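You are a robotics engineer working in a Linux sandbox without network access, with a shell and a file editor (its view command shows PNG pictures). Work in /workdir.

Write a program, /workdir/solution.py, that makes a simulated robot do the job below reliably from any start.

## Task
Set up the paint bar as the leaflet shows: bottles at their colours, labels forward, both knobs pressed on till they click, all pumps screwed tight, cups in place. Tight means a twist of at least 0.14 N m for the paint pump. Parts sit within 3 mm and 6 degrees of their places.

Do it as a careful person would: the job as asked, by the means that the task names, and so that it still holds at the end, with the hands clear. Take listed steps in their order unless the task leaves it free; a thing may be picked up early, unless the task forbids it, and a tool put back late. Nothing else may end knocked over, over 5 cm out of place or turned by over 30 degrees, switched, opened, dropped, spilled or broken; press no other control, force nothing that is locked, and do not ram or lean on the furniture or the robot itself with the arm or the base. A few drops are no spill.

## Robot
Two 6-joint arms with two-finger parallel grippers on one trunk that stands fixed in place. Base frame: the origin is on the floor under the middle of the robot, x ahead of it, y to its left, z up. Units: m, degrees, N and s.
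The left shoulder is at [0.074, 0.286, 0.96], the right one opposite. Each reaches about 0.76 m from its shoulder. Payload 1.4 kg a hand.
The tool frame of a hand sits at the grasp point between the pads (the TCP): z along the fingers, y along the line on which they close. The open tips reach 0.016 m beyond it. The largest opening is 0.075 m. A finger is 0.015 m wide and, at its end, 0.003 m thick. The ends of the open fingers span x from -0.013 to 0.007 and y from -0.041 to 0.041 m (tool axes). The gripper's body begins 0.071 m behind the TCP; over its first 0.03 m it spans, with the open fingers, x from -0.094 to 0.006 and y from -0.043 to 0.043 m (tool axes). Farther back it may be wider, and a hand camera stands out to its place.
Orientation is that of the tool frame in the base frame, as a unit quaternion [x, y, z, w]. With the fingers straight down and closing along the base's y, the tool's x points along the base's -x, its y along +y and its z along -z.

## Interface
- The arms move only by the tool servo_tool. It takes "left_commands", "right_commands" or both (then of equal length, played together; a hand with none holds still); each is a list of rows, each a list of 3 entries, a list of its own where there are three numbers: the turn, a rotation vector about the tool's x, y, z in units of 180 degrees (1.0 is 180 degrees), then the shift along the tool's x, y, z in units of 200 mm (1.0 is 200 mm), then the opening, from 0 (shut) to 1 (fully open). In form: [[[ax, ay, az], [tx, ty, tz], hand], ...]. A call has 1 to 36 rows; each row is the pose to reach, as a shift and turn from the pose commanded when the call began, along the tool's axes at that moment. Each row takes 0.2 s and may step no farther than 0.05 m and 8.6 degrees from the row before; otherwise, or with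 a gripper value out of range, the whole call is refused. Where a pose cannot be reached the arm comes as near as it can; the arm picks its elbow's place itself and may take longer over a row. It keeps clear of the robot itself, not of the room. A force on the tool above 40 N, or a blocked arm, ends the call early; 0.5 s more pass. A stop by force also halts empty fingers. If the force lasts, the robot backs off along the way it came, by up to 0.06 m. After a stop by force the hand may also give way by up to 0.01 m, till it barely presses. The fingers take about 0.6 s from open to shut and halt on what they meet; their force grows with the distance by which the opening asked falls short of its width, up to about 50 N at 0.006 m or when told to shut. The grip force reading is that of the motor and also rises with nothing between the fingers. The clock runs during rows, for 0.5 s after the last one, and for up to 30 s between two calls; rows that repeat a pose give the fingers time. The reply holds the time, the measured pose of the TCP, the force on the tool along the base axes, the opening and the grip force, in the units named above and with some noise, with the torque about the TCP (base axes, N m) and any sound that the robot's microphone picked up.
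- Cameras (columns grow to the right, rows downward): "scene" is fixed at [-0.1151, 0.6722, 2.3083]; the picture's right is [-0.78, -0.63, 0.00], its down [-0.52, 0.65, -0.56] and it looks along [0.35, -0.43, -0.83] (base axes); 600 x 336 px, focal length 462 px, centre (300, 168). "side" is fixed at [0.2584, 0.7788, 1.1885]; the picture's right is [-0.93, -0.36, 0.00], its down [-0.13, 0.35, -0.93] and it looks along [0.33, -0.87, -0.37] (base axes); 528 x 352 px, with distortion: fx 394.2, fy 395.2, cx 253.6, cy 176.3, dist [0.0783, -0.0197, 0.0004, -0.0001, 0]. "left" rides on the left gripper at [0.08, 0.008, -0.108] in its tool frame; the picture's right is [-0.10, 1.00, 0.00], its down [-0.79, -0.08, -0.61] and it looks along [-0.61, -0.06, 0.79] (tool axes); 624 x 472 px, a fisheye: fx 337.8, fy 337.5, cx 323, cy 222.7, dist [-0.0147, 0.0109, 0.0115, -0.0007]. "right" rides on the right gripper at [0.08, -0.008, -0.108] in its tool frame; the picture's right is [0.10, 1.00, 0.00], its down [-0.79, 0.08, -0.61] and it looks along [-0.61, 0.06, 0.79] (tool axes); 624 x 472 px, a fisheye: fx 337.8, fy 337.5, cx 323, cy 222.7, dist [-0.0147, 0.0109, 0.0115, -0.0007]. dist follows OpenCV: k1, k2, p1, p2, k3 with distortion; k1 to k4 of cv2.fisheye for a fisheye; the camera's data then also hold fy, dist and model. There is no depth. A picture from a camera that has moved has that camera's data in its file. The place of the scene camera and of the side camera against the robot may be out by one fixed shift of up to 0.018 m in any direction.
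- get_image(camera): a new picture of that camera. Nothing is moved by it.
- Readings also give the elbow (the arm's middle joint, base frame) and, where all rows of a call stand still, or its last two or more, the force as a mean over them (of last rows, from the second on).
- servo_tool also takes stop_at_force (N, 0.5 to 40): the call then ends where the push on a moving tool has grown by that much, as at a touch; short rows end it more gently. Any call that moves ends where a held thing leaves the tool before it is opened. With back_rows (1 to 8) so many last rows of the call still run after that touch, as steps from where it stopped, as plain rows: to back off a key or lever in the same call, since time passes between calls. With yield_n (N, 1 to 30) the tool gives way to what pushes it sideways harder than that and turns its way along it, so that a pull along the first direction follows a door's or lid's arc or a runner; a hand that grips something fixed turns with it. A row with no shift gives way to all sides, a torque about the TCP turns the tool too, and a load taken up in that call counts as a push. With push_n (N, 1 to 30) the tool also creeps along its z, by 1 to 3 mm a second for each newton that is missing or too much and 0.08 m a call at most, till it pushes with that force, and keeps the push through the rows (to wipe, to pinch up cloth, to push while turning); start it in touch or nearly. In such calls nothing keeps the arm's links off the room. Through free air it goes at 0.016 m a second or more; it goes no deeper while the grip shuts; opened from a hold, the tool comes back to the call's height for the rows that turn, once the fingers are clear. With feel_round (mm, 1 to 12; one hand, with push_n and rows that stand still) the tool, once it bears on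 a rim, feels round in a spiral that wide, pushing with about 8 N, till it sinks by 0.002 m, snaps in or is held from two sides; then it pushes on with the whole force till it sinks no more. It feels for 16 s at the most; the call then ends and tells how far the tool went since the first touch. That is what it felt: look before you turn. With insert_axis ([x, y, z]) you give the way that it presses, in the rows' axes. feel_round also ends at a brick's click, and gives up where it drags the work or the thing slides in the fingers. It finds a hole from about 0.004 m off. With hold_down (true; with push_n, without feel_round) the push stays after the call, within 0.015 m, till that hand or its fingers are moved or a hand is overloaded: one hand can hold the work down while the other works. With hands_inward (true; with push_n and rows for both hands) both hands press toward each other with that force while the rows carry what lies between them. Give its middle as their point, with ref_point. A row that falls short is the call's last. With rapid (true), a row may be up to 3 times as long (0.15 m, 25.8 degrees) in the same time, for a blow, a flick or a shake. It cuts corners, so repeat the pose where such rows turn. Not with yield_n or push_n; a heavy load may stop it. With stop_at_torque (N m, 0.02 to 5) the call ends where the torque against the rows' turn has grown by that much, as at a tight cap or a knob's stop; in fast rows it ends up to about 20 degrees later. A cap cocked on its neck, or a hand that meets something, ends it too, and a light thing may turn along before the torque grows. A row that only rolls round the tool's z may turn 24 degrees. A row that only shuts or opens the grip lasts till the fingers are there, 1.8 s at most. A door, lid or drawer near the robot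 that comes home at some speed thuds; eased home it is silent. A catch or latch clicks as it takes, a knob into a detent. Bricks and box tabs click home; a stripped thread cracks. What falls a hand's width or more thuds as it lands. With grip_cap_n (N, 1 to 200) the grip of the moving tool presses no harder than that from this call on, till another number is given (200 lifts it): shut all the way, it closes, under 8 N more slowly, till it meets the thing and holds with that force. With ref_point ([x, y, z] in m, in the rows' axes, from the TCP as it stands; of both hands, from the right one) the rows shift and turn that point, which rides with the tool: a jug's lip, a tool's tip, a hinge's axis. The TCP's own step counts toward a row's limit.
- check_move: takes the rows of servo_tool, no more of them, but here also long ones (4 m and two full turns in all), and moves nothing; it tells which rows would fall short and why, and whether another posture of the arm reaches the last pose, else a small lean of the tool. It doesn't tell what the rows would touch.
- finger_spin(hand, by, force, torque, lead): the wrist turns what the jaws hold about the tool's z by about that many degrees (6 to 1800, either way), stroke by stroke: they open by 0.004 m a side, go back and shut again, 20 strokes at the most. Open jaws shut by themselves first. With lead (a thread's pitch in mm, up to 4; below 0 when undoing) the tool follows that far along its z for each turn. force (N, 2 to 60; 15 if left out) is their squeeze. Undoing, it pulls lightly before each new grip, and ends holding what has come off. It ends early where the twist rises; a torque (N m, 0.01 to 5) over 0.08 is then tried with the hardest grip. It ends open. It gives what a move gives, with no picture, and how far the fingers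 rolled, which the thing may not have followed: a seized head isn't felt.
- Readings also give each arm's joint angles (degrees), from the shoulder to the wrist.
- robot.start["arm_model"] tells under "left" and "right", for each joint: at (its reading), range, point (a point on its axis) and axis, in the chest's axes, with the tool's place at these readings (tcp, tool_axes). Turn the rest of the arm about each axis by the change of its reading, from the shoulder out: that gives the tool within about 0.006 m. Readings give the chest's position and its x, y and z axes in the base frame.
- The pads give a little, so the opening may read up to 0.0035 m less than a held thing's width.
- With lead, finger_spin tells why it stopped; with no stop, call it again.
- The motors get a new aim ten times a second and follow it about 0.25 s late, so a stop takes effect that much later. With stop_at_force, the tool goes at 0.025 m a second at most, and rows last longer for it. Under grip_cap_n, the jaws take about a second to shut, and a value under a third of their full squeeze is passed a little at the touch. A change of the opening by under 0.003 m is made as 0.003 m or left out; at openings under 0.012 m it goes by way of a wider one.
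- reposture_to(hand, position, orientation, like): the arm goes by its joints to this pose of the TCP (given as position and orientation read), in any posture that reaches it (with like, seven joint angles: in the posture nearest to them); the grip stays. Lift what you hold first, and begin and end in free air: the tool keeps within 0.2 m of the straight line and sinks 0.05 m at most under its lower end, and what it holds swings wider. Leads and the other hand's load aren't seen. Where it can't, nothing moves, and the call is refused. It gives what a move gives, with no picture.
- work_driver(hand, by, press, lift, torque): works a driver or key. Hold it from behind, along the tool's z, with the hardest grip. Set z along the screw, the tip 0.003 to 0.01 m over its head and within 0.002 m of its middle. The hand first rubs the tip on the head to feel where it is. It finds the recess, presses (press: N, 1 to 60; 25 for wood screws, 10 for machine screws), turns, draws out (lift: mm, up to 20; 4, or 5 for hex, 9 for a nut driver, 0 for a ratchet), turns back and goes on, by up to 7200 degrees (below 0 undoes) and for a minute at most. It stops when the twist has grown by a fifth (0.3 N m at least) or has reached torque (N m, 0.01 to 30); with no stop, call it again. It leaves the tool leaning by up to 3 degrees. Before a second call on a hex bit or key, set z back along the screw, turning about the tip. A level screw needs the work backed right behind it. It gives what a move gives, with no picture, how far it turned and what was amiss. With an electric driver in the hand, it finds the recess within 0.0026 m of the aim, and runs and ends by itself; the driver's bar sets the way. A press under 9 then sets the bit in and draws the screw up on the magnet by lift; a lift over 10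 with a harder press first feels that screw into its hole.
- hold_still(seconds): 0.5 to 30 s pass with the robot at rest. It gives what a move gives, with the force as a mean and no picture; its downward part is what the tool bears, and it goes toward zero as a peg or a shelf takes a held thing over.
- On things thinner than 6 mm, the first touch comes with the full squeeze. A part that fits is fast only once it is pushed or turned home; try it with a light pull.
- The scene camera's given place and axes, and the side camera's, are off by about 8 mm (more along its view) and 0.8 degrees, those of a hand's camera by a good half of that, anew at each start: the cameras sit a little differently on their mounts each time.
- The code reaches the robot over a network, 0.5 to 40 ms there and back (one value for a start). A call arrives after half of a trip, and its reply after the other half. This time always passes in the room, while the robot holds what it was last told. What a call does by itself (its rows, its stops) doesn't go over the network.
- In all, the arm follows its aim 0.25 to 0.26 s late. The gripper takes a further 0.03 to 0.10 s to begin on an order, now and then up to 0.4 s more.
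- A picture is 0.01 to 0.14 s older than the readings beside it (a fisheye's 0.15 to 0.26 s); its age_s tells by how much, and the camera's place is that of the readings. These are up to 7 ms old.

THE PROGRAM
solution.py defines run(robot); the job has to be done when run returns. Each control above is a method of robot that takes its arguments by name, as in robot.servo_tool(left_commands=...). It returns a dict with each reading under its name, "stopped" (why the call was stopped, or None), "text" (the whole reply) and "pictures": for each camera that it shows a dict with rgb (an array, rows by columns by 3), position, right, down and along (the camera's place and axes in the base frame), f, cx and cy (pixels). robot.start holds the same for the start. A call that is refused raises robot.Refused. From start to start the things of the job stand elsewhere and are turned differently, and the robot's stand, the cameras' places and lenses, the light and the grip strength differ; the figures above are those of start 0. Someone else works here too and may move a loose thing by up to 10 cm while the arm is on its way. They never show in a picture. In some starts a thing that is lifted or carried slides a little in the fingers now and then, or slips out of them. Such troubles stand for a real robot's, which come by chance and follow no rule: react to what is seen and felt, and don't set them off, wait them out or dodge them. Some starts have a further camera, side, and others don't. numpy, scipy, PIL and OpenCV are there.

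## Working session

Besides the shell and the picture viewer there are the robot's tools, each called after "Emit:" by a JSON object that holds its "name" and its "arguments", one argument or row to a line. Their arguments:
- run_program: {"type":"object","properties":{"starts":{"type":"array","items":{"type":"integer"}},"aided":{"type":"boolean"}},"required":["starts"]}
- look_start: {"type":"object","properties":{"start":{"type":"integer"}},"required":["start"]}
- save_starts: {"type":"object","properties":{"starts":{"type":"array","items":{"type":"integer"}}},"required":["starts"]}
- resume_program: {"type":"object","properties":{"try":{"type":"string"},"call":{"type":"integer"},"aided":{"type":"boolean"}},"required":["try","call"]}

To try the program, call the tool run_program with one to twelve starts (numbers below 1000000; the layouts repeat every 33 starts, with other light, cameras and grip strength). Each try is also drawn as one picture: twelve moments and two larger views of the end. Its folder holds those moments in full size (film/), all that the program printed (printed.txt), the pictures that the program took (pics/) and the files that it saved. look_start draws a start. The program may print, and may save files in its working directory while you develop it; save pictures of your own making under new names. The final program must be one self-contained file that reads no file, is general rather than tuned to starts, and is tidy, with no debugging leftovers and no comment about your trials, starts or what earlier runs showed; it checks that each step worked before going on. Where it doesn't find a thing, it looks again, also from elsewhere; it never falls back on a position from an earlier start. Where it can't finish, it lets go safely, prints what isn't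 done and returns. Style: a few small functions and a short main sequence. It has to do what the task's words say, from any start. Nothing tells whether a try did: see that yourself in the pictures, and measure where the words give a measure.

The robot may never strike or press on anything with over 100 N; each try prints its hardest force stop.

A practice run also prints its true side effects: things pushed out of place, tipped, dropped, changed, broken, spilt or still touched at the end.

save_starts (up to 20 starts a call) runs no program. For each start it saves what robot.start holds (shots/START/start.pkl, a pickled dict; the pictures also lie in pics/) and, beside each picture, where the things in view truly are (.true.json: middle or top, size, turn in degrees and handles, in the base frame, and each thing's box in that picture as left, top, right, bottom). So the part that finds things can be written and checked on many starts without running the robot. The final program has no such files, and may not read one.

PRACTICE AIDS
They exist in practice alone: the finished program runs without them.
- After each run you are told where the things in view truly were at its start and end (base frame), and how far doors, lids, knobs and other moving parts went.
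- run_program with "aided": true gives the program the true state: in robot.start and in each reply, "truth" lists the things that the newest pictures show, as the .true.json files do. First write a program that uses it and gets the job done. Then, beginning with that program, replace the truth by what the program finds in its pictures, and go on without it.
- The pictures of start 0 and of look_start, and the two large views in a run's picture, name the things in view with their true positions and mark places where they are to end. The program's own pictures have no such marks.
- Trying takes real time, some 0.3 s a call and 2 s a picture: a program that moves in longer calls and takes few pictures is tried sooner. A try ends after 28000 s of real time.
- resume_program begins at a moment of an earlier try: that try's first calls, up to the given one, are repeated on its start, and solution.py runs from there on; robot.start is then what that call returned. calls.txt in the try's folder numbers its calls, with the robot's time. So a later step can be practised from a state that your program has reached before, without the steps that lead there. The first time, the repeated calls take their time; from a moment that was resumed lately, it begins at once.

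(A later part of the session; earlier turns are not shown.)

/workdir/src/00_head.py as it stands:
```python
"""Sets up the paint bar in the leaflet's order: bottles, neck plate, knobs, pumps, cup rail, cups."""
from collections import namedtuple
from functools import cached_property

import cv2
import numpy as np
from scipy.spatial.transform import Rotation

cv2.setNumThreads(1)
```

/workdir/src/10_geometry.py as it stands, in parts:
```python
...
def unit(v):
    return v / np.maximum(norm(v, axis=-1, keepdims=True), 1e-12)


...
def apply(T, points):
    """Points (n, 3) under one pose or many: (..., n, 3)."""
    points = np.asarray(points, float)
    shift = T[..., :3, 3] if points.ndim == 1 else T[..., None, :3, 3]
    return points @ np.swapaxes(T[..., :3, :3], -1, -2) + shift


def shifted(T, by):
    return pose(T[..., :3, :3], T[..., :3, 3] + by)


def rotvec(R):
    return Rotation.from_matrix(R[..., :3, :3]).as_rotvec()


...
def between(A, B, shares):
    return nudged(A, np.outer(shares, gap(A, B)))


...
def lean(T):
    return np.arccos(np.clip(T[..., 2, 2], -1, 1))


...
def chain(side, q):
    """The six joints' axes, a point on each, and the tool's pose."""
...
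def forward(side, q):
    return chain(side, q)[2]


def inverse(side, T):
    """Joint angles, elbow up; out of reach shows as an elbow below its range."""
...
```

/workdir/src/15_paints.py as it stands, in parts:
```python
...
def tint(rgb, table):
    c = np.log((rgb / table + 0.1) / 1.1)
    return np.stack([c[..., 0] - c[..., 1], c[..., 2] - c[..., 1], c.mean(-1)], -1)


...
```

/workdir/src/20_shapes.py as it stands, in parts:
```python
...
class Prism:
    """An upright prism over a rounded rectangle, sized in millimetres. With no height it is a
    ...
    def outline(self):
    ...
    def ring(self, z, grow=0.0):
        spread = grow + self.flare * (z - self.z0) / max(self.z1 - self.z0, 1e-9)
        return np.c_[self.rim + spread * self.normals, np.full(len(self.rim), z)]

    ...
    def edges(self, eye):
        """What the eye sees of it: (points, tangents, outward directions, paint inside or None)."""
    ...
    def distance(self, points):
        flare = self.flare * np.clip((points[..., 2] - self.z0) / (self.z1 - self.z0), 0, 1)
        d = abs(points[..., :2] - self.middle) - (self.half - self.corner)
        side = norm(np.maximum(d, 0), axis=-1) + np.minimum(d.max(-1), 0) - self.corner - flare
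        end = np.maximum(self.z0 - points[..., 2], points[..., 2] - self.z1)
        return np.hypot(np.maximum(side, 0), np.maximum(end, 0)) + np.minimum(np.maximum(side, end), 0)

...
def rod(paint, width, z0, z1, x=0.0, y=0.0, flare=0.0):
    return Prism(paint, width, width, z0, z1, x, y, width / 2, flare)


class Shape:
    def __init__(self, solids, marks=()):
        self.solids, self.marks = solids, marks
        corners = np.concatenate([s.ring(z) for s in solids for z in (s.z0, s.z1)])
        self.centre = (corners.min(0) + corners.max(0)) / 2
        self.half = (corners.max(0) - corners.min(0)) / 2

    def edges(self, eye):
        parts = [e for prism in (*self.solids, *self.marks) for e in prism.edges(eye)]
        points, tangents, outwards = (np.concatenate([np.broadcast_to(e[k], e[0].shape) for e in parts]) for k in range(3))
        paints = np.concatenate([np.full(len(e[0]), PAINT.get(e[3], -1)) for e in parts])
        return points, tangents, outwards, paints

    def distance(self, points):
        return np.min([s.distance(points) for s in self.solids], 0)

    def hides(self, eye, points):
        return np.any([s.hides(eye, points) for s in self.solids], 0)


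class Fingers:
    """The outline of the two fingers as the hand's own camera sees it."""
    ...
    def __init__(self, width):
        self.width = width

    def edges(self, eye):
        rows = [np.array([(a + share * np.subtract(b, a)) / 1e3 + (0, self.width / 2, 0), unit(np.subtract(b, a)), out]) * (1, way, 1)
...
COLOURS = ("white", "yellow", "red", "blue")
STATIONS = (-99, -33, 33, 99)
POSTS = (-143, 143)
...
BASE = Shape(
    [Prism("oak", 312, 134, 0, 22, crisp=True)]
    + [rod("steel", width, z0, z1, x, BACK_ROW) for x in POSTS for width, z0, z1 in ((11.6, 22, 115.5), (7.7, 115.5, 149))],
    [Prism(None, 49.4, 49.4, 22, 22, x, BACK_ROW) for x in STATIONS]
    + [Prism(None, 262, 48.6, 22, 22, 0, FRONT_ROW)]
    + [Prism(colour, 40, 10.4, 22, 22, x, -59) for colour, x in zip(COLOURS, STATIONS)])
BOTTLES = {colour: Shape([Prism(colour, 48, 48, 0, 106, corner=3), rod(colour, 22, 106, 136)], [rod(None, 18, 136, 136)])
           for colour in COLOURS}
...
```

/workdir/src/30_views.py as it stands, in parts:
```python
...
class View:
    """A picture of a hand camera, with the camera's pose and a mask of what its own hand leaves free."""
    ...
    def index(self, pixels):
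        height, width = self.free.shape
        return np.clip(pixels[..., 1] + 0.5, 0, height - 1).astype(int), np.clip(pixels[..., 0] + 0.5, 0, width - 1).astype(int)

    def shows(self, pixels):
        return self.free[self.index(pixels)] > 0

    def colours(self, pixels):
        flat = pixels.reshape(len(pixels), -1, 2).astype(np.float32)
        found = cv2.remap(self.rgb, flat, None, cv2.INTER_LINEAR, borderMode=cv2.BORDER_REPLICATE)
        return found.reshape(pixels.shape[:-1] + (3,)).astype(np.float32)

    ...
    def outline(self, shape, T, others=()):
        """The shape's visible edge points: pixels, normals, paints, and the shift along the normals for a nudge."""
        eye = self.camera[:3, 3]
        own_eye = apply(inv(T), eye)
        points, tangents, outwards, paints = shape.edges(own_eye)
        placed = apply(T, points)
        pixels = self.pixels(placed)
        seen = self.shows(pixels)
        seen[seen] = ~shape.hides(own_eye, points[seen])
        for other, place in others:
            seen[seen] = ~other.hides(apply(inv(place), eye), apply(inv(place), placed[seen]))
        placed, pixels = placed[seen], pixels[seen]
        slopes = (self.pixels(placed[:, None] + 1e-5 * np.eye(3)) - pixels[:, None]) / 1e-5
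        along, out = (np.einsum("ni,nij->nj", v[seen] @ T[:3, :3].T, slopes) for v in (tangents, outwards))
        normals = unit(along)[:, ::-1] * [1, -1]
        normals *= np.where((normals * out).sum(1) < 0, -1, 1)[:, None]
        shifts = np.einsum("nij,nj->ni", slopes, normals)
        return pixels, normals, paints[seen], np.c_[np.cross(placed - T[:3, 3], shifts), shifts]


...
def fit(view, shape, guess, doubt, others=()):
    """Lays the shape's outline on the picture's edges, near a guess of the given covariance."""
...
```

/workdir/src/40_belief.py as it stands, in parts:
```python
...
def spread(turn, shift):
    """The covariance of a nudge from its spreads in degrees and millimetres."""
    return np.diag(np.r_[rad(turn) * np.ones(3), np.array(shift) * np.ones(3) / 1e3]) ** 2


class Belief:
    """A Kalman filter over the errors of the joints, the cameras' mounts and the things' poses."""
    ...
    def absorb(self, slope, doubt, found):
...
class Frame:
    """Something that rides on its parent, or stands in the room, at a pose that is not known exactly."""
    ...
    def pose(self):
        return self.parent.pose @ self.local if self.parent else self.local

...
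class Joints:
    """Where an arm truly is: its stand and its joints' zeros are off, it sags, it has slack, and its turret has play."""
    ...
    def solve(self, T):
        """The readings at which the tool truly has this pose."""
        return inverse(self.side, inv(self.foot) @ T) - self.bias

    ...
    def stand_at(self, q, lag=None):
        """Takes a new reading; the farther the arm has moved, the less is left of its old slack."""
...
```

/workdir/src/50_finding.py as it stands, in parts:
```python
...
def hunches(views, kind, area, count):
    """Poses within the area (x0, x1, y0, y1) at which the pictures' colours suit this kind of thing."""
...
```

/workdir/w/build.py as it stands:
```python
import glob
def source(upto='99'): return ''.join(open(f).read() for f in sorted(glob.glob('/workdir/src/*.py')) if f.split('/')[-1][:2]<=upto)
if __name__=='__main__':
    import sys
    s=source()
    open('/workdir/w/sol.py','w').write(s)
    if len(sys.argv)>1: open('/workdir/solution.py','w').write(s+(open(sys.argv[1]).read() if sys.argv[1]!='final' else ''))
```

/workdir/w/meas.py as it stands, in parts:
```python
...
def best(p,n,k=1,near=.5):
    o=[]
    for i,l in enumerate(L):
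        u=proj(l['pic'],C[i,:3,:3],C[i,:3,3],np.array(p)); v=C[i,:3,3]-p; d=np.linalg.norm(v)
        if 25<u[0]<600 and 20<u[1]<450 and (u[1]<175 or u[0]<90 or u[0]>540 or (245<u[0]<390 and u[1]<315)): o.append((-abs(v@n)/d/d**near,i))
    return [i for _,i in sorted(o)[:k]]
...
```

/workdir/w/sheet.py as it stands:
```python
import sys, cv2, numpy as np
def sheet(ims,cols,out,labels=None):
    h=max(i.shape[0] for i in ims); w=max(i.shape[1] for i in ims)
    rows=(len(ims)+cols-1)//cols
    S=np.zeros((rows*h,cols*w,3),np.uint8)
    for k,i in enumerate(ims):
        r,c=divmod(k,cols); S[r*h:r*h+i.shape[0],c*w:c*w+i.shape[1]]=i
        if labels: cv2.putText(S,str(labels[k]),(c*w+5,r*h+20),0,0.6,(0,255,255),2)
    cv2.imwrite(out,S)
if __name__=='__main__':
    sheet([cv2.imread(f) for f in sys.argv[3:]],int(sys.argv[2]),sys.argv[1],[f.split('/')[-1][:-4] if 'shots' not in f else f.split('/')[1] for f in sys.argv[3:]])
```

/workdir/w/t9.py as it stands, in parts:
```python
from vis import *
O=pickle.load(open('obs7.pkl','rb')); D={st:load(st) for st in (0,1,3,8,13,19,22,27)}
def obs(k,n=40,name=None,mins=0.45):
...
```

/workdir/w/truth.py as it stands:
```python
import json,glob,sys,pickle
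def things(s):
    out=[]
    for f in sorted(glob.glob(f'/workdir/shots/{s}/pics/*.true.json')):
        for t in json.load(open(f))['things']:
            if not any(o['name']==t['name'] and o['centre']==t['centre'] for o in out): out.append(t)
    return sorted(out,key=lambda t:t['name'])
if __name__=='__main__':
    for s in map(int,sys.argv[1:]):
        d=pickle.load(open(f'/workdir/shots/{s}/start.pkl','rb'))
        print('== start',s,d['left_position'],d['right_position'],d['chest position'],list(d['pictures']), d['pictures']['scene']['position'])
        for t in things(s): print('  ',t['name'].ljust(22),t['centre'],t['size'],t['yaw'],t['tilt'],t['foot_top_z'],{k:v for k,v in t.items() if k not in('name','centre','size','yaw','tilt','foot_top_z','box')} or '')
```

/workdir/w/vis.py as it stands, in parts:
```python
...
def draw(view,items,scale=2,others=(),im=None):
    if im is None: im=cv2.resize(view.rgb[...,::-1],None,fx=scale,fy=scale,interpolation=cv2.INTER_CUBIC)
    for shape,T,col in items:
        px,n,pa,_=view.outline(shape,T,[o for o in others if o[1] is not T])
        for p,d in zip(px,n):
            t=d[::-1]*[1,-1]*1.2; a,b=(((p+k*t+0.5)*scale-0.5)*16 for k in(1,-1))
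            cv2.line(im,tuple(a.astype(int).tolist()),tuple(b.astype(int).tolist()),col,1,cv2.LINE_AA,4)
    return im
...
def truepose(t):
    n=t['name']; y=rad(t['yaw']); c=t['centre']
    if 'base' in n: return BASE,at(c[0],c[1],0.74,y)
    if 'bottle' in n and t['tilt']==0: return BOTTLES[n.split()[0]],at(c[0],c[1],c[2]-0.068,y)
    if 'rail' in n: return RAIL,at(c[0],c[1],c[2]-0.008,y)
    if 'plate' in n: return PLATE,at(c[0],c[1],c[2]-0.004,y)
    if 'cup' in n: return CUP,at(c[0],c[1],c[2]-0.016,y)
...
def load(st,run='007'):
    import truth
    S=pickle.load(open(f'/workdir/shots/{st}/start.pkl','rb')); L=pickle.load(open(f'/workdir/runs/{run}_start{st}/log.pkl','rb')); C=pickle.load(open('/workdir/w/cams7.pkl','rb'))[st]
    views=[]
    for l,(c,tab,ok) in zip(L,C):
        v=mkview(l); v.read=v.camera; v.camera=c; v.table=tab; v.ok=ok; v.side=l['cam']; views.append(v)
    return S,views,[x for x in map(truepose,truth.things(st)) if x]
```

```bash
cd /workdir; python - <<'E'
import re
p='src/20_shapes.py'; s=open(p).read()
a=s.index('BOTTLES = {')
s=s[:a]+'''BOTTLES = {colour: Shape([Prism(colour, 48, 48, 0, 106, corner=4), rod(colour, 22, 106, 136)], [rod(None, 18, 136, 136)])
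           for colour in COLOURS}
PLATE = Shape([Prism("pine", 306, 42, 0, 8, crisp=True)],
              [rod(None, 28, 8, 8, x) for x in STATIONS] + [rod(None, 8.4, 8, 8, x) for x in POSTS])
RAIL = Shape([Prism("slate", 260, 46, 0, 16, crisp=True)], [rod(None, 34, 16, 16, x) for x in STATIONS])
CUP = Shape([rod("cup", 30, 0, 31.5, flare=8.6)])
KNOB = Shape([rod("teal", 19, -15, 14.5)])
PUMP = Shape([rod("white", 6, -108.5, -34), rod("white", 12, -32, -9), rod("black", 33, -9, 9),
              rod("black", 9, 9, 23), rod("black", 21, 23, 34.5)], bulges=[Prism("black", 20, 9, 25, 34.5, 17.5)])
RACK = Shape([Prism("pine", 292, 40, 97.5, 105, crisp=True)] + [Prism("pine", 8, 40, 0, 97.5, x) for x in (-142, 142)],
             [rod(None, 15.4, 105, 105, x) for x in (-109, -36.3, 36.3, 109)])
TRAY = Shape([Prism("tray", 330, 250, 0, 6, crisp=True), Prism("pine", 8, 250, 6, 16, 163)])
LEAFLET = Shape([Prism("paper", 300, 424, -2, 0, 150, crisp=True)])


'''
s=s.replace('''class Shape:
    def __init__(self, solids, marks=()):
        self.solids, self.marks = solids, marks
        corners = np.concatenate([s.ring(z) for s in solids for z in (s.z0, s.z1)])
''','''class Shape:
    """Solids and marks make the outline that is sought in pictures; bulges only take up room."""

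    def __init__(self, solids, marks=(), bulges=()):
        self.solids, self.marks, self.bulk = solids, marks, (*solids, *bulges)
        self.skin = corners = np.concatenate([s.ring(z)[::2] for s in self.bulk for z in np.linspace(s.z0, s.z1, int(2 + 25 * (s.z1 - s.z0)))])
''').replace("np.min([s.distance(points) for s in self.solids], 0)","np.min([s.distance(points) for s in self.bulk], 0)")
open(p,'w').write(s)
E
cd w; cat > t10.py <<'E'
from vis import *
import truth,time
O=pickle.load(open('obs7.pkl','rb')); D={st:load(st) for st in (0,1,3,8,13,19,22,27)}
acc={}
def add(name,v,T,shape,oth):
    eye=v.camera[:3,3]; pts,tan,out,pa=shape.edges(apply(inv(T),eye))
    px,n,pa,_=v.outline(shape,T,oth)
    for k in set(pa)-{-1}:
        m=pa==k
        if m.sum()<3: continue
        d=2.0 if list(PAINTS)[k]=='steel' else 3.0
        acc.setdefault(list(PAINTS)[k],[]).append(tint(v.colours((px-d*n)[m][None])[0],v.table))
for k in O:
    for o in O[k]:
        if o[4]>0.45: add(k,D[o[0]][1][o[1]],o[3],KINDS[o[2]].shape,[x for x in D[o[0]][2] if norm(x[1][:3,3]-o[3][:3,3])>0.02])
for st,(S,V,it) in D.items():
    for sh,T in it:
        if sh in (BASE,BOTTLES['white']):
            for v in V:
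                if v.ok and len(v.outline(sh,T)[0])>20: add('',v,T,sh,[x for x in it if x[1] is not T])
for k in acc:
    x=np.concatenate(acc[k]); q=np.percentile(x,[10,50,90],0); print(k,len(x),q[1],(q[2]-q[0])/2.56,'mid',(q[0]+q[2])/2,'was',PAINTS[k])
E
python t10.py; python - <<'E'
import pickle
S=pickle.load(open('/workdir/shots/0/start.pkl','rb')); print({k:v for k,v in S['pictures']['left'].items() if k!='rgb'})
E
```

```text
blue 5291 [-0.32  0.69 -0.58] [0.22 0.17 0.35] mid [-0.26  0.58 -0.69] was ((-0.3, 0.66, -0.65), (0.15, 0.15, 0.3))
red 5073 [ 1.14 -0.12 -0.62] [0.23 0.08 0.29] mid [ 1.06 -0.13 -0.75] was ((1.05, -0.1, -0.75), (0.22, 0.1, 0.3))
yellow 6240 [ 0.28 -1.39 -0.39] [0.04 0.39 0.36] mid [ 0.26 -1.36 -0.46] was ((0.25, -1.4, -0.4), (0.08, 0.3, 0.35))
slate 3127 [ 0.06  0.06 -0.43] [0.03 0.03 0.31] mid [ 0.07  0.04 -0.7 ] was ((0.06, 0.06, -0.6), (0.04, 0.04, 0.3))
pine 11720 [ 0.32 -0.33 -0.24] [0.04 0.06 0.29] mid [ 0.31 -0.32 -0.32] was ((0.3, -0.32, -0.1), (0.06, 0.08, 0.28))
cup 7328 [ 0.1  -0.02 -0.17] [0.03 0.03 0.29] mid [ 0.13 -0.04 -0.25] was ((0.11, -0.02, -0.25), (0.05, 0.04, 0.25))
tray 2294 [ 0.31 -0.22 -0.58] [0.04 0.06 0.22] mid [ 0.28 -0.23 -0.51] was ((0.33, -0.23, -0.5), (0.05, 0.05, 0.2))
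paper 1081 [ 0.1  -0.02  0.26] [0.01 0.01 0.12] mid [ 0.1  -0.01  0.25] was ((0.12, -0.04, 0.35), (0.04, 0.04, 0.15))
white 5548 [ 0.1  -0.    0.18] [0.02 0.02 0.3 ] mid [ 0.11 -0.01  0.1 ] was ((0.08, 0.01, 0.15), (0.04, 0.04, 0.25))
oak 4789 [ 0.32 -0.35 -0.33] [0.03 0.05 0.29] mid [ 0.31 -0.33 -0.48] was ((0.33, -0.38, -0.35), (0.06, 0.08, 0.3))
steel 10662 [ 0.15 -0.07 -0.4 ] [0.1  0.16 0.25] mid [ 0.21 -0.18 -0.38] was ((0.2, -0.13, -0.47), (0.08, 0.08, 0.3))
{'position': array([0.1912, 0.0444, 1.11  ]), 'right': array([ 0.1018,  0.9948, -0.0026]), 'down': array([ 0.7816, -0.0784,  0.6188]), 'along': array([ 0.6154, -0.065 , -0.7855]), 'f': 337.8, 'cx': 323.0, 'cy': 222.7, 'fy': 337.5, 'dist': array([-0.0147,  0.0109,  0.0115, -0.0007]), 'model': 'fisheye', 'age_s': 0.234}
```

```bash
cd /workdir; python - <<'E'
import re,glob
for p in ('src/20_shapes.py','src/25_kinds.py'):
    s=open(p).read().replace('"oak"','"wood"').replace('"pine"','"wood"').replace('"paper"','"white"'); open(p,'w').write(s)
p='src/15_paints.py'; s=open(p).read()
s=re.sub(r'    "oak".*\n    "pine".*\n','    "wood": ((0.31, -0.33, -0.3), (0.05, 0.07, 0.32)),\n',s)
s=re.sub(r'    "paper".*\n','',s)
s=re.sub(r'    "white".*\n','    "white": ((0.1, 0.0, 0.17), (0.035, 0.035, 0.27)),\n',s)
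s=re.sub(r'    "steel".*\n','    "steel": ((0.18, -0.11, -0.42), (0.09, 0.12, 0.3)),\n',s)
s=re.sub(r'    "tray".*\n','    "tray": ((0.31, -0.22, -0.55), (0.045, 0.05, 0.22)),\n',s)
s=re.sub(r'    "slate".*\n','    "slate": ((0.06, 0.055, -0.55), (0.035, 0.035, 0.33)),\n',s)
s=s.rstrip()+'''


def table_colour(rgb):
    """The table top's colour, told from the rest by its hue against the grey of the hand."""
    pixels = rgb.reshape(-1, 3)[::7] + 1.0
    logs = np.log(pixels / (rgb[395:465, 260:360].mean((0, 1)) + 1))
    hues = logs[:, ::2] - logs[:, 1:2]
    match = (abs(hues - (-0.11, -0.03)) < (0.06, 0.08)).all(1) & (pixels[:, 1] > 70)
    return np.median(pixels[match] if match.any() else pixels, 0)


'''
open(p,'w').write(s)
E
cat > src/25_kinds.py <<'E'
# A kind of thing: how many there are, the poses in which it rests (but for x, y and yaw), a point that shows a
# telling paint, its symmetry about the upright, how many turns and places to try, the edge support that
# proves it, how far it may lean, and on which sides of the base it is laid out.
Kind = namedtuple("Kind", "shape number rests key symmetry turns seeds proof lean sides")
TABLE, TRAY_TOP = 0.74, 0.746
STANDING, LYING = at(z=0.743), pose(rot(1, np.pi / 2))
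LEFT, RIGHT, MIDDLE = (0.0, 0.6), (-0.6, -0.1), (-0.25, 0.25)
KINDS = {
    "base": Kind(BASE, 1, [at(z=TABLE)], ((33, -59, 22), "red"), 1, 72, 250, 0.4, 0.05, MIDDLE),
    "rack": Kind(RACK, 1, [at(z=TRAY_TOP)], ((0, 0, 105), "wood"), 2, 36, 1200, 0.33, 0.3, RIGHT),
    **{colour: Kind(BOTTLES[colour], 1, [STANDING], ((0, 0, 80), colour), 4, 6, 1500 if colour == "white" else 200, 0.3, 0.5, LEFT)
       for colour in COLOURS[::-1]},
    "plate": Kind(PLATE, 1, [at(z=0.753)], ((0, 0, 8), "wood"), 2, 36, 1500, 0.35, 1, RIGHT),
    "rail": Kind(RAIL, 1, [STANDING], ((0, 0, 16), "slate"), 2, 36, 900, 0.35, 1.5, (-0.15, 0.6)),
    "left tray": Kind(TRAY, 1, [at(z=TABLE)], ((0, 0, 6), "tray"), 1, 1, 2000, 0.25, 0.05, LEFT),
    "right tray": Kind(TRAY, 1, [at(z=TABLE)], ((0, 0, 6), "tray"), 1, 1, 2000, 0.25, 0.05, RIGHT),
    "leaflet": Kind(LEAFLET, 1, [pose(rot(1, rad(-65)), (0, 0, TABLE))], ((10, 0, 0), "white"), 1, 1, 2000, 0.2, 4, MIDDLE),
    "pump": Kind(PUMP, 4, [shifted(LYING, (0, 0, 0.76)), at(z=0.86)], ((0, 0, 0), "black"), 1, 36, 500, 0.35, 5, RIGHT),
    "knob": Kind(KNOB, 2, [shifted(LYING, (0, 0, 0.753)), at(z=0.758)], ((0, 0, 0), "teal"), 2, 9, 150, 0.35, 2, RIGHT),
    "cup": Kind(CUP, 4, [STANDING], ((0, 0, 20), "cup"), 1, 1, 3000, 0.35, 3, LEFT),
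}


E
cat > src/22_body.py <<'E'
# ---------------------------------------------------------------- the robot's own bulk, as balls

def string_of_balls(a, b, radius, count):
    return np.c_[np.linspace(a, b, count), np.full(count, radius)] / 1e3


FINGER_BALLS = np.concatenate([
    string_of_balls((6 - radius, radius, z), (back + radius, radius, z), radius, count)
    for z, back, radius, count in ((14, -5, 2, 2), (8, -12, 2.5, 3), (1, -19, 3, 4), (-8, -28, 4, 4),
                                   (-19, -39, 6.5, 4), (-33, -54, 9.5, 4), (-52, -94, 13, 4))])
HAND_BALLS = np.concatenate(
    [string_of_balls((-12, y, -76), (-76, y, -76), 21, 3) for y in (-28, 0, 28)]
    + [string_of_balls((-44, 0, -112), (-44, 0, -166), 33, 3), string_of_balls((10, 0, -108), (60, 0, -122), 18, 3),
       string_of_balls((84, -8, -118), (84, 8, -118), 20, 2)])


def hand_balls(width):
    """Centres in the tool frame, and radii."""
    finger = FINGER_BALLS + (0, width / 2, 0, 0)
    return np.concatenate([finger, finger * (1, -1, 1, 1), HAND_BALLS])


def arm_balls(side, q, width):
    """Centres of the balls of the hand and the arm at these joint angles, and their radii."""
    axes, points, tool = chain(side, q)
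    hand = hand_balls(width)
    elbow, wrist, centre = points[..., 2, :], points[..., 3, :], points[..., 4, :]
    links = [(centre - share * axes[..., 4, :], 0.034) for share in (0.035, 0.065)] + [((wrist + centre) / 2, 0.04)]
    links += [(wrist + share * (elbow - wrist), 0.045) for share in np.linspace(0, 1, 6)]
    links += [(elbow + share * (points[..., 1, :] - elbow), 0.05) for share in (0.25, 0.5, 0.75)]
    centres = np.concatenate([apply(tool, hand[:, :3]), np.stack([link[0] for link in links], -2)], -2)
    return centres, np.r_[hand[:, 3], [link[1] for link in links]]


class Balls:
    """An arm as something that is in the way or hides things."""

    def __init__(self, centres, radii):
        self.centres, self.radii = centres, radii
        low, high = (centres - radii[:, None]).min(0), (centres + radii[:, None]).max(0)
        self.centre, self.half = (low + high) / 2, (high - low) / 2

    def distance(self, points):
        return (cdist(points, self.centres) - self.radii).min(-1)

    def hides(self, eye, points):
        rays, centres = points - eye, self.centres - eye
        along = np.clip(rays @ centres.T / (rays ** 2).sum(1)[:, None], 0, 1)
        return (norm(along[..., None] * rays[:, None] - centres, axis=-1) < self.radii + 0.001).any(1)


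E
sed -i 's/^from scipy.spatial.transform import Rotation/from scipy.spatial.distance import cdist\nfrom scipy.spatial.transform import Rotation/' src/00_head.py
cat > src/60_world.py <<'E'
# ---------------------------------------------------------------- the world as the robot knows it

class Thing(Frame):
    def __init__(self, belief, name, T, cov):
        super().__init__(belief, None, T, cov)
        self.name, self.kind, self.shape, self.signs = name, KINDS[name], KINDS[name].shape, 0.0

    @property
    def middle(self):
        return apply(self.pose, self.shape.centre)

    def proved_by(self, found):
        return found.count and found.support > self.kind.proof + 0.5 / np.sqrt(found.count)


class World:
    def __init__(self, robot):
        self.belief, self.things, self.views, self.edge = Belief(), [], [], 0.2
        self.arms = [Arm(robot, self.belief, side) for side in SIDES]

    def named(self, *names):
        return [thing for thing in self.things if thing.name in names]

    @property
    def base(self):
        return self.named("base")[0]

    def solids(self, *without):
        """Shapes and poses of the things and arms."""
        return [(each.shape, each.pose) for each in self.things if each not in without] + [
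            (arm.balls(), np.eye(4)) for arm in self.arms if arm not in without]

    def match(self, view, thing, prove=True):
        """Fits a thing to a view, and corrects all that is believed if it is there."""
        eye = view.arm.camera
        view.camera = eye.pose
        slope = thing.slope(thing.pose[:3, 3]) - eye.slope(thing.pose[:3, 3])
        doubt = self.belief.doubt(slope) + spread(0.04, 0.15)
        found = fit(view, thing.shape, thing.pose, doubt, view.screens + self.solids(thing, *self.arms))
        if thing.proved_by(found):
            self.belief.absorb(slope, doubt, found)
            view.camera = eye.pose
        return found

    def recall(self, views, things=()):
        """Goes through earlier views again, with what has been learnt since."""
        for view in views:
            joints = view.arm.joints
            now = joints.q, joints.lag
            joints.stand_at(view.q, view.lag)
            for thing in things:
                self.match(view, thing)
            view.camera = view.arm.camera.pose
            joints.stand_at(*now)

    def best_views(self, views, shape, T, others, count):
        """The views that show most of a shape, nearness counted in."""
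        points = apply(T, shape.skin[::1 + len(shape.skin) // 24])
        worths = [view.sees(points, view.screens + others).mean() / norm(view.camera[:3, 3] - points.mean(0)) ** 2 for view in views]
        return [views[k] for k in np.argsort(worths)[:-count - 1:-1] if worths[k] > 1]

    def weigh(self, views, name, T):
        """Refines a hunch in the views that show it best. Gives the evidence for it, and its pose."""
        kind, others, evidence = KINDS[name], self.solids(*self.arms), 0.0
        height = 0.3 if kind.lean < 0.1 else 4
        trial = Thing(Belief(), name, T, spread((kind.lean, kind.lean, 5), (6, 6, height)))
        for rank, view in enumerate(self.best_views(views, kind.shape, T, others, 4)):
            doubt = trial.belief.cov + spread(0.3, 1.5)
            found = fit(view, kind.shape, trial.pose, doubt, view.screens + others)
            if trial.proved_by(found):
                trial.belief.absorb(np.eye(6), doubt, found)
            evidence += (found.support - kind.proof) * np.sqrt(found.count)
            if rank and evidence < 0:
                break
        return evidence, trial.pose

    def search(self, views, name, area):
        """Adds the things of a kind that the views show within the area and that are not known yet."""
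        kind = KINDS[name]
        missing = kind.number - len(self.named(name))
        guesses = [T for T in hunches(views, kind, area, 3 + 3 * kind.number) if self.vacant(kind.shape, T, 0.006)]
        for evidence, T in sorted((self.weigh(views, name, T) for T in guesses), key=lambda pair: -pair[0]):
            if missing and evidence > 1.5 and self.vacant(kind.shape, T, 0.003):
                thing = Thing(self.belief, name, T, spread((min(kind.lean, 2),) * 2 + (2,), (3, 3, 0.3 if kind.lean < 0.1 else 3)))
                self.things.append(thing)
                self.recall(self.best_views(views, kind.shape, T, self.solids(thing, *self.arms), 4), [thing])
                missing -= 1

    def vacant(self, shape, T, depth):
        """Whether a shape would stand free of the known things, but for this depth."""
        cores = apply(T, np.array([np.r_[s.middle, (s.z0 + s.z1) / 2] for s in shape.solids]))
        points = np.r_[apply(T, shape.skin), cores]
        return all(thing.shape.distance(apply(inv(thing.pose), points)).min() > -depth
                   for thing in self.things if "tray" not in thing.name and thing.name != "rack")


E
python - <<'E'
p='/workdir/src/30_views.py'; s=open(p).read()
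s=s.replace('''    def colours(self, pixels):''','''    def sees(self, points, others):
        """Which of the points the picture shows, with these shapes at these poses in the way."""
        seen, eye = self.shows(self.pixels(points)), self.camera[:3, 3]
        for shape, T in others:
            if not seen.any():
                break
            rays, centre = points[seen] - eye, apply(T, shape.centre) - eye
            if (norm(np.cross(unit(rays), centre), axis=1) < norm(shape.half)).any():
                seen[seen] = ~shape.hides(apply(inv(T), eye), apply(inv(T), points[seen]))
        return seen

    def colours(self, pixels):''')
s=s.replace('''        eye = self.camera[:3, 3]
        own_eye = apply(inv(T), eye)
        points, tangents, outwards, paints = shape.edges(own_eye)
        placed = apply(T, points)
        pixels = self.pixels(placed)
        seen = self.shows(pixels)
        seen[seen] = ~shape.hides(own_eye, points[seen])
        for other, place in others:
            seen[seen] = ~other.hides(apply(inv(place), eye), apply(inv(place), placed[seen]))
        placed, pixels = placed[seen], pixels[seen]
''','''        points, tangents, outwards, paints = shape.edges(apply(inv(T), self.camera[:3, 3]))
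        seen = self.sees(apply(T, points), [(shape, T), *others])
        placed = apply(T, points[seen])
        pixels = self.pixels(placed)
''')
open(p,'w').write(s)
p='/workdir/src/20_shapes.py'; s=open(p).read()
s=s.replace('''        self.width = width

''','''        self.width, self.centre, self.half = width, np.zeros(3), np.zeros(3)

''')
open(p,'w').write(s)
E
```

```text
(no output)
```

```bash
cd /workdir; cat > src/55_arm.py <<'E'
# ---------------------------------------------------------------- driving an arm

WIDEST = 0.075


def read_tool(reply, side):
    return pose(Rotation.from_quat(reply[side + "_orientation"]).as_matrix(), reply[side + "_position"])


def read_camera(picture):
    return pose(np.transpose([picture["right"], picture["down"], picture["along"]]), picture["position"])


class Arm:
    """Poses are true poses in the room; q are joint angles as the arm reads them."""

    def __init__(self, robot, belief, side):
        self.robot, self.side, self.load, self.opening, self.tables = robot, side, None, WIDEST, []
        reading = read_tool(robot.start, side)
        self.mount = inv(reading) @ read_camera(robot.start["pictures"][side])
        self.joints = Joints(belief, side, inverse(side, reading))
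        self.camera = Frame(belief, self.joints, self.mount, spread(0.3, 4))
        self.read(robot.start)

    @property
    def pose(self):
        return self.joints.pose

    def read(self, reply):
        self.reply, self.reading, self.width = reply, read_tool(reply, self.side), reply[self.side + "_width"]
        self.force = np.array(reply.get(self.side + "_mean force", reply[self.side + "_contact_force"]))
        self.joints.stand_at(inverse(self.side, self.reading))
        return reply["stopped"] if "stopped" in reply else None

    def balls(self, q=None, width=None):
        centres, radii = arm_balls(self.side, (self.joints.q if q is None else q) + self.joints.bias, width or self.width)
        return apply(self.joints.foot, centres), radii

    def play(self, path, **options):
        """Runs one row for each of these joint readings. Gives why it was stopped, if it was."""
        steps = inv(self.reading) @ forward(self.side, path)
        rows = [[(rotvec(step) / np.pi).tolist(), (step[:3, 3] / 0.2).tolist(), self.opening / WIDEST] for step in steps]
        return self.read(self.robot.servo_tool(**{self.side + "_commands": rows}, **options))

    def pause(self, rows=1, **options):
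        return self.play([self.joints.q] * rows, **options)

    def follow(self, path, pace=0.04, **options):
        """Goes along a dense path, at most the pace (m) a row, starting and stopping gently."""
        while len(path):
            path = np.r_[[self.joints.q], path]
            tools = forward(self.side, path)
            steps = gap(tools[:-1], tools[1:])
            turn = min(rad(8), 4 * pace)
            way = np.r_[0, np.cumsum(np.maximum(norm(steps[:, :3], axis=1) / turn, norm(steps[:, 3:], axis=1) / pace) + 1e-9)]
            end = np.searchsorted(way, 22, "right") - 1
            time = np.linspace(0, 1, int(1.3 * way[end]) + 2)[1:]
            marks = way[end] * (time - 0.3 * np.sin(2 * np.pi * time) / (2 * np.pi))
            stopped = self.play(np.transpose([np.interp(marks, way, joint) for joint in path.T]), **options)
            path = path[end + 1:]
            if stopped:
                return stopped

    def line(self, T):
        """The path on which the tool goes straight to a pose."""
        step = gap(self.pose, T)
        return self.joints.solve(between(self.pose, T, np.linspace(0, 1, int(100 * norm(step[3:]) + 30 * norm(step[:3])) + 2)[1:]))

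    def glide(self, T, pace=0.02, **options):
        return self.follow(self.line(T), pace, **options)

    def settle(self, aim, within=0.001, tries=4):
        """Nudges the tool till it stands at the pose that aim() gives."""
        for _ in range(tries):
            step = gap(self.pose, aim())
            if norm(step[3:]) + 0.03 * norm(step[:3]) < within:
                break
            self.glide(aim())

    def grip(self, opening, force=200):
        self.opening = np.clip(opening, 0, WIDEST)
        self.pause(grip_cap_n=force)

    def snap(self, picture=None):
        """A view of the hand's camera."""
        if picture is None:
            self.pause()
            picture = self.robot.get_image(camera=self.side)["pictures"][self.side]
            self.joints.stand_at(inverse(self.side, read_camera(picture) @ inv(self.mount)))
        view = View(picture, self.width, self.camera.local)
        if len(self.tables) < 9:
            self.tables.append(table_colour(view.rgb))
        view.arm, view.q, view.lag, view.camera = self, self.joints.q, self.joints.lag, self.camera.pose
        view.table = np.median(self.tables, 0)
        return view


E
python - <<'E'
p='/workdir/src/60_world.py'; s=open(p).read()
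s=s.replace('''        return [(each.shape, each.pose) for each in self.things if each not in without] + [
            (arm.balls(), np.eye(4)) for arm in self.arms if arm not in without]
''','''        return [(each.shape, each.pose) for each in self.things if each not in without] + [
            (Balls(*arm.balls()), np.eye(4)) for arm in self.arms if arm not in without]

    def snap(self, arm):
        view = arm.snap()
        view.screens = self.solids(arm, *self.things)
        return view

    def gauge_fingers(self, view):
        """Learns from a view where the fingers are against the camera."""
        arm = view.arm
        view.camera, free, view.free = arm.camera.pose, view.free, np.ones_like(view.free)
        slope = arm.joints.slope(arm.pose[:3, 3]) - arm.camera.slope(arm.pose[:3, 3])
        doubt = self.belief.doubt(slope) + spread(0.05, 0.2)
        self.belief.absorb(slope, doubt, fit(view, Fingers(arm.width), arm.pose, doubt))
        view.free = free
''')
s=s.replace('''            view.camera = view.arm.camera.pose
            joints.stand_at(*now)''','''            view.camera, eye = view.arm.camera.pose, view.arm.camera.pose[:3, 3]
            view.doubt = self.belief.doubt(view.arm.camera.slope(eye) - sum(base.slope(eye) for base in self.named("base")))
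            joints.stand_at(*now)''')
s=s.replace('''            doubt = trial.belief.cov + spread(0.3, 1.5)
''','''            lever = np.eye(6)
            lever[3:, :3] = np.cross(np.eye(3), T[:3, 3] - view.camera[:3, 3]).T
            doubt = trial.belief.cov + lever @ view.doubt @ lever.T + spread(0.1, 0.5)
''').replace("return evidence, trial.pose","return evidence, trial.pose, trial.belief.cov").replace("Gives the evidence for it, and its pose.","Gives the evidence for it, its pose and doubt.")
s=s.replace("for evidence, T in sorted((self.weigh(views, name, T) for T in guesses), key=lambda pair: -pair[0]):","for evidence, T, cov in sorted((self.weigh(views, name, T) for T in guesses), key=lambda each: -each[0]):")
s=s.replace("Thing(self.belief, name, T, spread((min(kind.lean, 2),) * 2 + (2,), (3, 3, 0.3 if kind.lean < 0.1 else 3)))","Thing(self.belief, name, T, 4 * cov)")
s=s.replace('''        height = 0.3 if kind.lean < 0.1 else 4
        trial = Thing(Belief(), name, T, spread((kind.lean, kind.lean, 5), (6, 6, height)))''','''        trial = Thing(Belief(), name, T, spread((kind.lean, kind.lean, 4), (8, 8, min(4, 5 * kind.lean))))''')
s=s.rstrip()+'''

    def find_all(self, views):
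        """Seeks what is missing in a survey's views; the base comes first, for it tells where the cameras truly were."""
        for view in views:
            view.table = np.median(view.arm.tables, 0)
        self.recall(views)
        central = sorted(views, key=lambda view: norm(view.pixels(np.array([0.5, 0.0, TABLE])) - (320, 100)))
        for view in central:
            if not self.named("base"):
                self.search([view], "base", (0.25, 0.8, -0.4, 0.5))
        self.recall(central, [self.base])
        for name, kind in KINDS.items():
            if len(self.named(name)) < kind.number:
                self.recall(views)
                self.search(views, name, (0.2, 0.85, *self.base.pose[1, 3] + np.array(kind.sides)))


'''
open(p,'w').write(s)
E
cd w; cat > t11.py <<'E'
from vis import *
import truth,time
class Fake:
    def __init__(s,st,run='007'):
        s.start=pickle.load(open(f'/workdir/shots/{st}/start.pkl','rb')); s.L=pickle.load(open(f'/workdir/runs/{run}_start{st}/log.pkl','rb')); s.k=0
    def servo_tool(s,**k): return s.L[s.k]['r']
    def get_image(s,camera): s.k+=1; return {'pictures':{camera:s.L[s.k-1]['pic']}}
def make(st):
    R=Fake(st); W=World(R); views=[]
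    for a in W.arms: W.gauge_fingers(a.snap(R.start['pictures'][a.side]))
    for l in R.L:
        for a in W.arms: a.read(l['r'])
        views.append(W.snap(W.arms[l['cam']=='right']))
    W.find_all(views); return W,views
def report(W,st):
    TT=truth.things(st); B=[truepose(t)[1] for t in TT if 'base' in t['name']][0]; G=B@inv(W.base.pose); out=[]
    for th in W.things:
        c=apply(G,th.middle); m=[t for t in TT if th.name in t['name']]
        if m:
            t=min(m,key=lambda t:norm(c-t['centre'])); d=1e3*(c-t['centre']); out.append('%s %.0f'%(th.name,norm(d))+(' (%d/%d)'%(deg(lean(th.pose)),t['tilt']) if th.name in('pump','knob','cup') and abs(deg(lean(th.pose))-t['tilt'])>3 else ''))
    print(st,', '.join(out),'MISSING',[(n,k.number-len(W.named(n))) for n,k in KINDS.items() if len(W.named(n))<k.number])
if __name__=='__main__':
    for st in map(int,sys.argv[1:]):
        t=time.time(); W,V=make(st); report(W,st); print('   %.0fs'%(time.time()-t),flush=True)
        for a in W.arms: a.robot=None
        pickle.dump((W,V),open(f'/tmp/world{st}.pkl','wb'))
E
(python t11.py 0 1 3 8 > /tmp/o1 2>&1 &  python t11.py 13 19 22 27 > /tmp/o2 2>&1; wait); cat /tmp/o1 /tmp/o2
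```

```text
0 base 1, blue 4, red 7, yellow 4, white 2, plate 2, rail 2, pump 8, pump 10, pump 6, pump 7, knob 62 (86/90), knob 12 (86/90), cup 1, cup 1, cup 1 MISSING [('cup', 1)]
   15s
1 base 2, blue 4, red 7, yellow 4, white 6, plate 2, rail 2, pump 6, pump 7, pump 10, pump 7 (85/82), knob 6, cup 3, cup 2, cup 3, cup 3 MISSING [('knob', 1)]
   14s
3 base 1, blue 4, red 8, yellow 5, white 5, plate 3, rail 3, pump 11, pump 12, pump 5, pump 7, knob 7 (82/90), knob 78, cup 3, cup 2, cup 3 MISSING [('cup', 1)]
   14s
8 base 2, blue 6, red 11, yellow 5, white 6, plate 3, rail 3, pump 5, pump 7, pump 9, knob 5 (96/90), knob 87 (86/90), cup 2, cup 3, cup 3, cup 2 MISSING [('pump', 1)]
   14s
13 base 1, blue 7, red 10, yellow 5, white 6, plate 3, rail 4, pump 12, pump 9, pump 10, pump 9, knob 5 (86/90), knob 7, cup 2, cup 3, cup 3 MISSING [('left tray', 1), ('cup', 1)]
   15s
19 base 1, blue 7, red 11, yellow 7, white 7, plate 3, rail 3, pump 10, pump 14, pump 7, knob 117 (90/0), cup 6, cup 5, cup 5, cup 5 MISSING [('pump', 1), ('knob', 1)]
   15s
22 base 2, blue 2, red 6, yellow 3, white 2, plate 2, rail 3, pump 8, pump 11, pump 13, pump 7, cup 3, cup 3, cup 3, cup 4 MISSING [('right tray', 1), ('knob', 2)]
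   13s
27 base 2, blue 9, red 14, yellow 4, white 4, plate 2, rail 3, pump 9, pump 8, pump 3, pump 11, knob 41, knob 5 (94/90), cup 2, cup 2, cup 2, cup 3 MISSING [('left tray', 1)]
   13s
```

```bash
cd /workdir/w; cat > t12.py <<'E'
from t11 import *
def get(st): return pickle.load(open(f'/tmp/world{st}.pkl','rb'))
def crop(v,items,p,half=45,scale=4,others=()):
    im=draw(v,items,scale,others); c=(v.pixels(p)*scale).astype(int); h=half*scale
    im=cv2.copyMakeBorder(im,h,h,h,h,0); c=np.clip(c,0,[im.shape[1]-2*h,im.shape[0]-2*h]); return im[c[1]:c[1]+2*h,c[0]:c[0]+2*h]
if __name__=='__main__':
  for st in (0,8,19,27):
    W,V=get(st); TT=truth.things(st); B=[truepose(t)[1] for t in TT if 'base' in t['name']][0]; G=B@inv(W.base.pose)
    print(st,'gauge',gap(B,W.base.pose)*[57,57,57,1e3,1e3,1e3])
    for th in W.named(*COLOURS,'plate','rail'):
        t=[t for t in TT if th.name in t['name']][0]; print('  ',th.name,1e3*(apply(G,th.middle)-t['centre']),'sd',1e3*np.sqrt(np.diag(W.belief.doubt(th.slope(th.middle)-W.base.slope(th.middle))))[3:],'lean %.1f'%deg(lean(th.pose)))
  W,V=get(27); ims=[]
  for n in ('red','yellow'):
    th=W.named(n)[0]
    for v in W.best_views(V,th.shape,th.pose,W.solids(th,*W.arms),4): ims.append(crop(v,[(th.shape,th.pose,(0,255,0))],th.middle,55,4,W.solids(*W.arms,th)))
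  sheet(ims,4,'a.png')
E
python t12.py
```

```text
0 gauge [ 0.    0.08 -0.15 -5.75 -0.83  0.29]
   blue [ 2.91  1.75 -2.68] sd [1.34 0.93 1.24] lean 0.4
   red [ 5.45  2.44 -3.39] sd [1.75 1.27 1.46] lean 0.2
   yellow [ 2.99  1.07 -2.82] sd [1.2  0.96 1.13] lean 0.4
   white [ 1.63  0.78 -0.46] sd [1.85 1.28 1.45] lean 0.5
   plate [ 0.85 -1.48 -1.8 ] sd [1.24 0.9  1.28] lean 0.4
   rail [ 0.1   0.67 -2.  ] sd [1.14 0.95 1.3 ] lean 0.1
8 gauge [-0.    0.05  0.01 -6.23  0.1   0.14]
   blue [ 5.11  0.2  -2.11] sd [1.31 0.99 1.23] lean 0.4
   red [ 9.33  2.33 -4.84] sd [1.78 1.28 1.46] lean 0.4
   yellow [ 4.85  1.13 -2.19] sd [1.19 0.98 1.14] lean 0.5
   white [ 5.21  1.97 -2.79] sd [1.41 1.1  1.3 ] lean 0.2
   plate [ 0.1  -2.82 -1.71] sd [1.18 0.89 1.3 ] lean 0.3
   rail [ 1.73  1.62 -2.29] sd [1.06 1.01 1.18] lean 0.1
19 gauge [-0.05  0.05  0.41  0.39 -2.97  0.17]
   blue [ 6.87  1.77 -1.57] sd [1.31 0.96 1.27] lean 0.5
   red [10.32 -0.01 -3.39] sd [1.59 1.1  1.34] lean 0.2
   yellow [ 7.05  0.22 -2.41] sd [1.24 1.03 1.16] lean 0.5
   white [ 6.33  0.2  -1.81] sd [1.44 1.13 1.24] lean 0.4
   plate [-1.58 -0.5  -1.89] sd [1.16 0.9  1.18] lean 0.3
   rail [ 2.32  1.81 -1.73] sd [1.06 0.98 1.1 ] lean 0.3
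27 gauge [-0.01  0.06 -0.46 -2.63 -6.66  0.26]
   blue [ 5.54  4.34 -4.87] sd [1.44 1.03 1.38] lean 0.2
   red [11.39  3.17 -7.12] sd [2.14 1.21 1.65] lean 0.9
   yellow [ 1.96  2.47 -2.15] sd [1.25 0.92 1.21] lean 0.6
   white [ 3.12  1.67 -1.39] sd [1.54 1.04 1.37] lean 0.3
   plate [-0.48 -0.15 -2.06] sd [1.23 0.96 1.23] lean 0.4
   rail [ 1.29  1.55 -2.83] sd [1.25 0.95 1.17] lean 0.3
```

View /workdir/w/a.png

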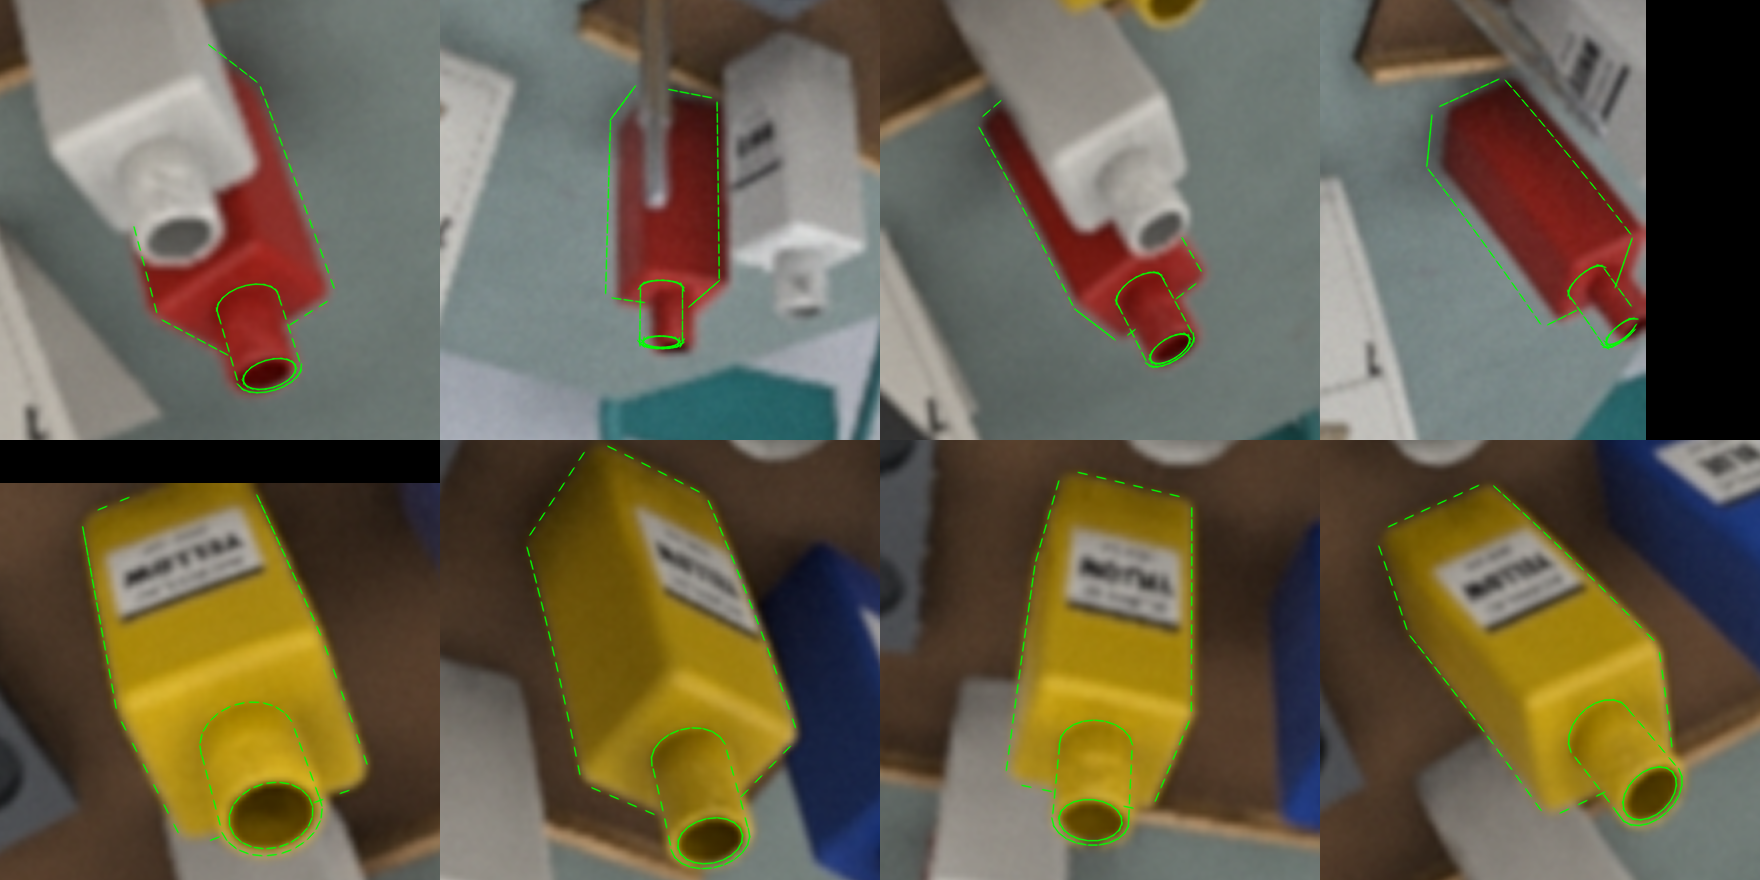

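```bash
cd /workdir/w; cat > t13.py <<'E'
from vis import *
O=pickle.load(open('obs7.pkl','rb')); D={st:load(st) for st in (0,1,3,8,13,19,22,27)}
# residual of edges against brightness step, for several gammas
rows=[]
for st,(S,V,it) in D.items():
    for v in V:
        if not v.ok: continue
        for sh,T in it:
            if sh not in (BASE,RAIL,PLATE,*BOTTLES.values()): continue
            oth=[x for x in it if x[1] is not T]; f=fit(v,sh,T,spread(0.5,1.5),oth)
            if f.support<0.45 or f.count<60: continue
            px,n,pa,J=v.outline(sh,f.pose,oth); s=np.arange(-4,4.1,0.5)
            c=v.colours(px[:,None,None]+s[:,None]*n[:,None,None]+np.array([-1.,0,1])[:,None,None]*(n[:,::-1]*[1,-1])[:,None,None]).mean(1)@[.3,.59,.11]
            a,b=c[:,:2].mean(1),c[:,-2:].mean(1); ok=(abs(a-b)>15)&(pa>=0)
            e=[]
            for g in (1,2.2):
                cg=c**g; u=(cg-(b**g)[:,None])/((a**g-b**g)+1e-6)[:,None]; e.append(u.mean(1)*8.5-4.25)
            k=[x for x in (BASE,RAIL,PLATE,*BOTTLES.values())].index(sh)
            rows.append(np.c_[np.log(a/b),e[0],e[1],0*a+k,0*a+st,0*a+norm(T[:3,3]-v.camera[:3,3])][ok&(abs(e[0])<1.5)])
R=np.concatenate(rows)
for k,name in enumerate(['base','rail','plate',*COLOURS]):
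    r=R[R[:,3]==k]; print(name,[('%.1f'%lo,len(m),np.median(m[:,1:3],0).round(2).tolist()) for lo,hi in((-3,-.6),(-.6,0),(0,.6),(.6,3)) if len(m:=r[(r[:,0]>lo)&(r[:,0]<hi)])>30])
E
python t13.py
```

```text
base [('-3.0', 1304, [0.02, 0.21]), ('-0.6', 8012, [0.01, 0.11]), ('0.0', 2134, [0.16, 0.09]), ('0.6', 2135, [0.47, 0.2])]
rail [('-3.0', 422, [0.04, 0.3]), ('-0.6', 837, [0.14, 0.25]), ('0.0', 534, [-0.25, -0.3])]
plate [('-0.6', 37, [-0.16, 0.07]), ('0.0', 668, [-0.15, -0.21]), ('0.6', 711, [-0.59, -0.79])]
white [('-0.6', 192, [0.56, 0.57]), ('0.0', 507, [-0.32, -0.39]), ('0.6', 379, [-0.16, -0.42])]
yellow [('-3.0', 90, [-0.98, -0.7]), ('-0.6', 445, [0.67, 0.69]), ('0.0', 955, [-0.37, -0.46]), ('0.6', 1124, [-0.28, -0.51])]
red [('-3.0', 1470, [-0.33, -0.13]), ('-0.6', 1082, [-0.19, -0.09]), ('0.0', 59, [-0.12, -0.03])]
blue [('-3.0', 891, [-0.52, -0.19]), ('-0.6', 741, [-0.07, 0.06]), ('0.0', 139, [0.19, 0.17]), ('0.6', 50, [-0.52, -0.62])]
```

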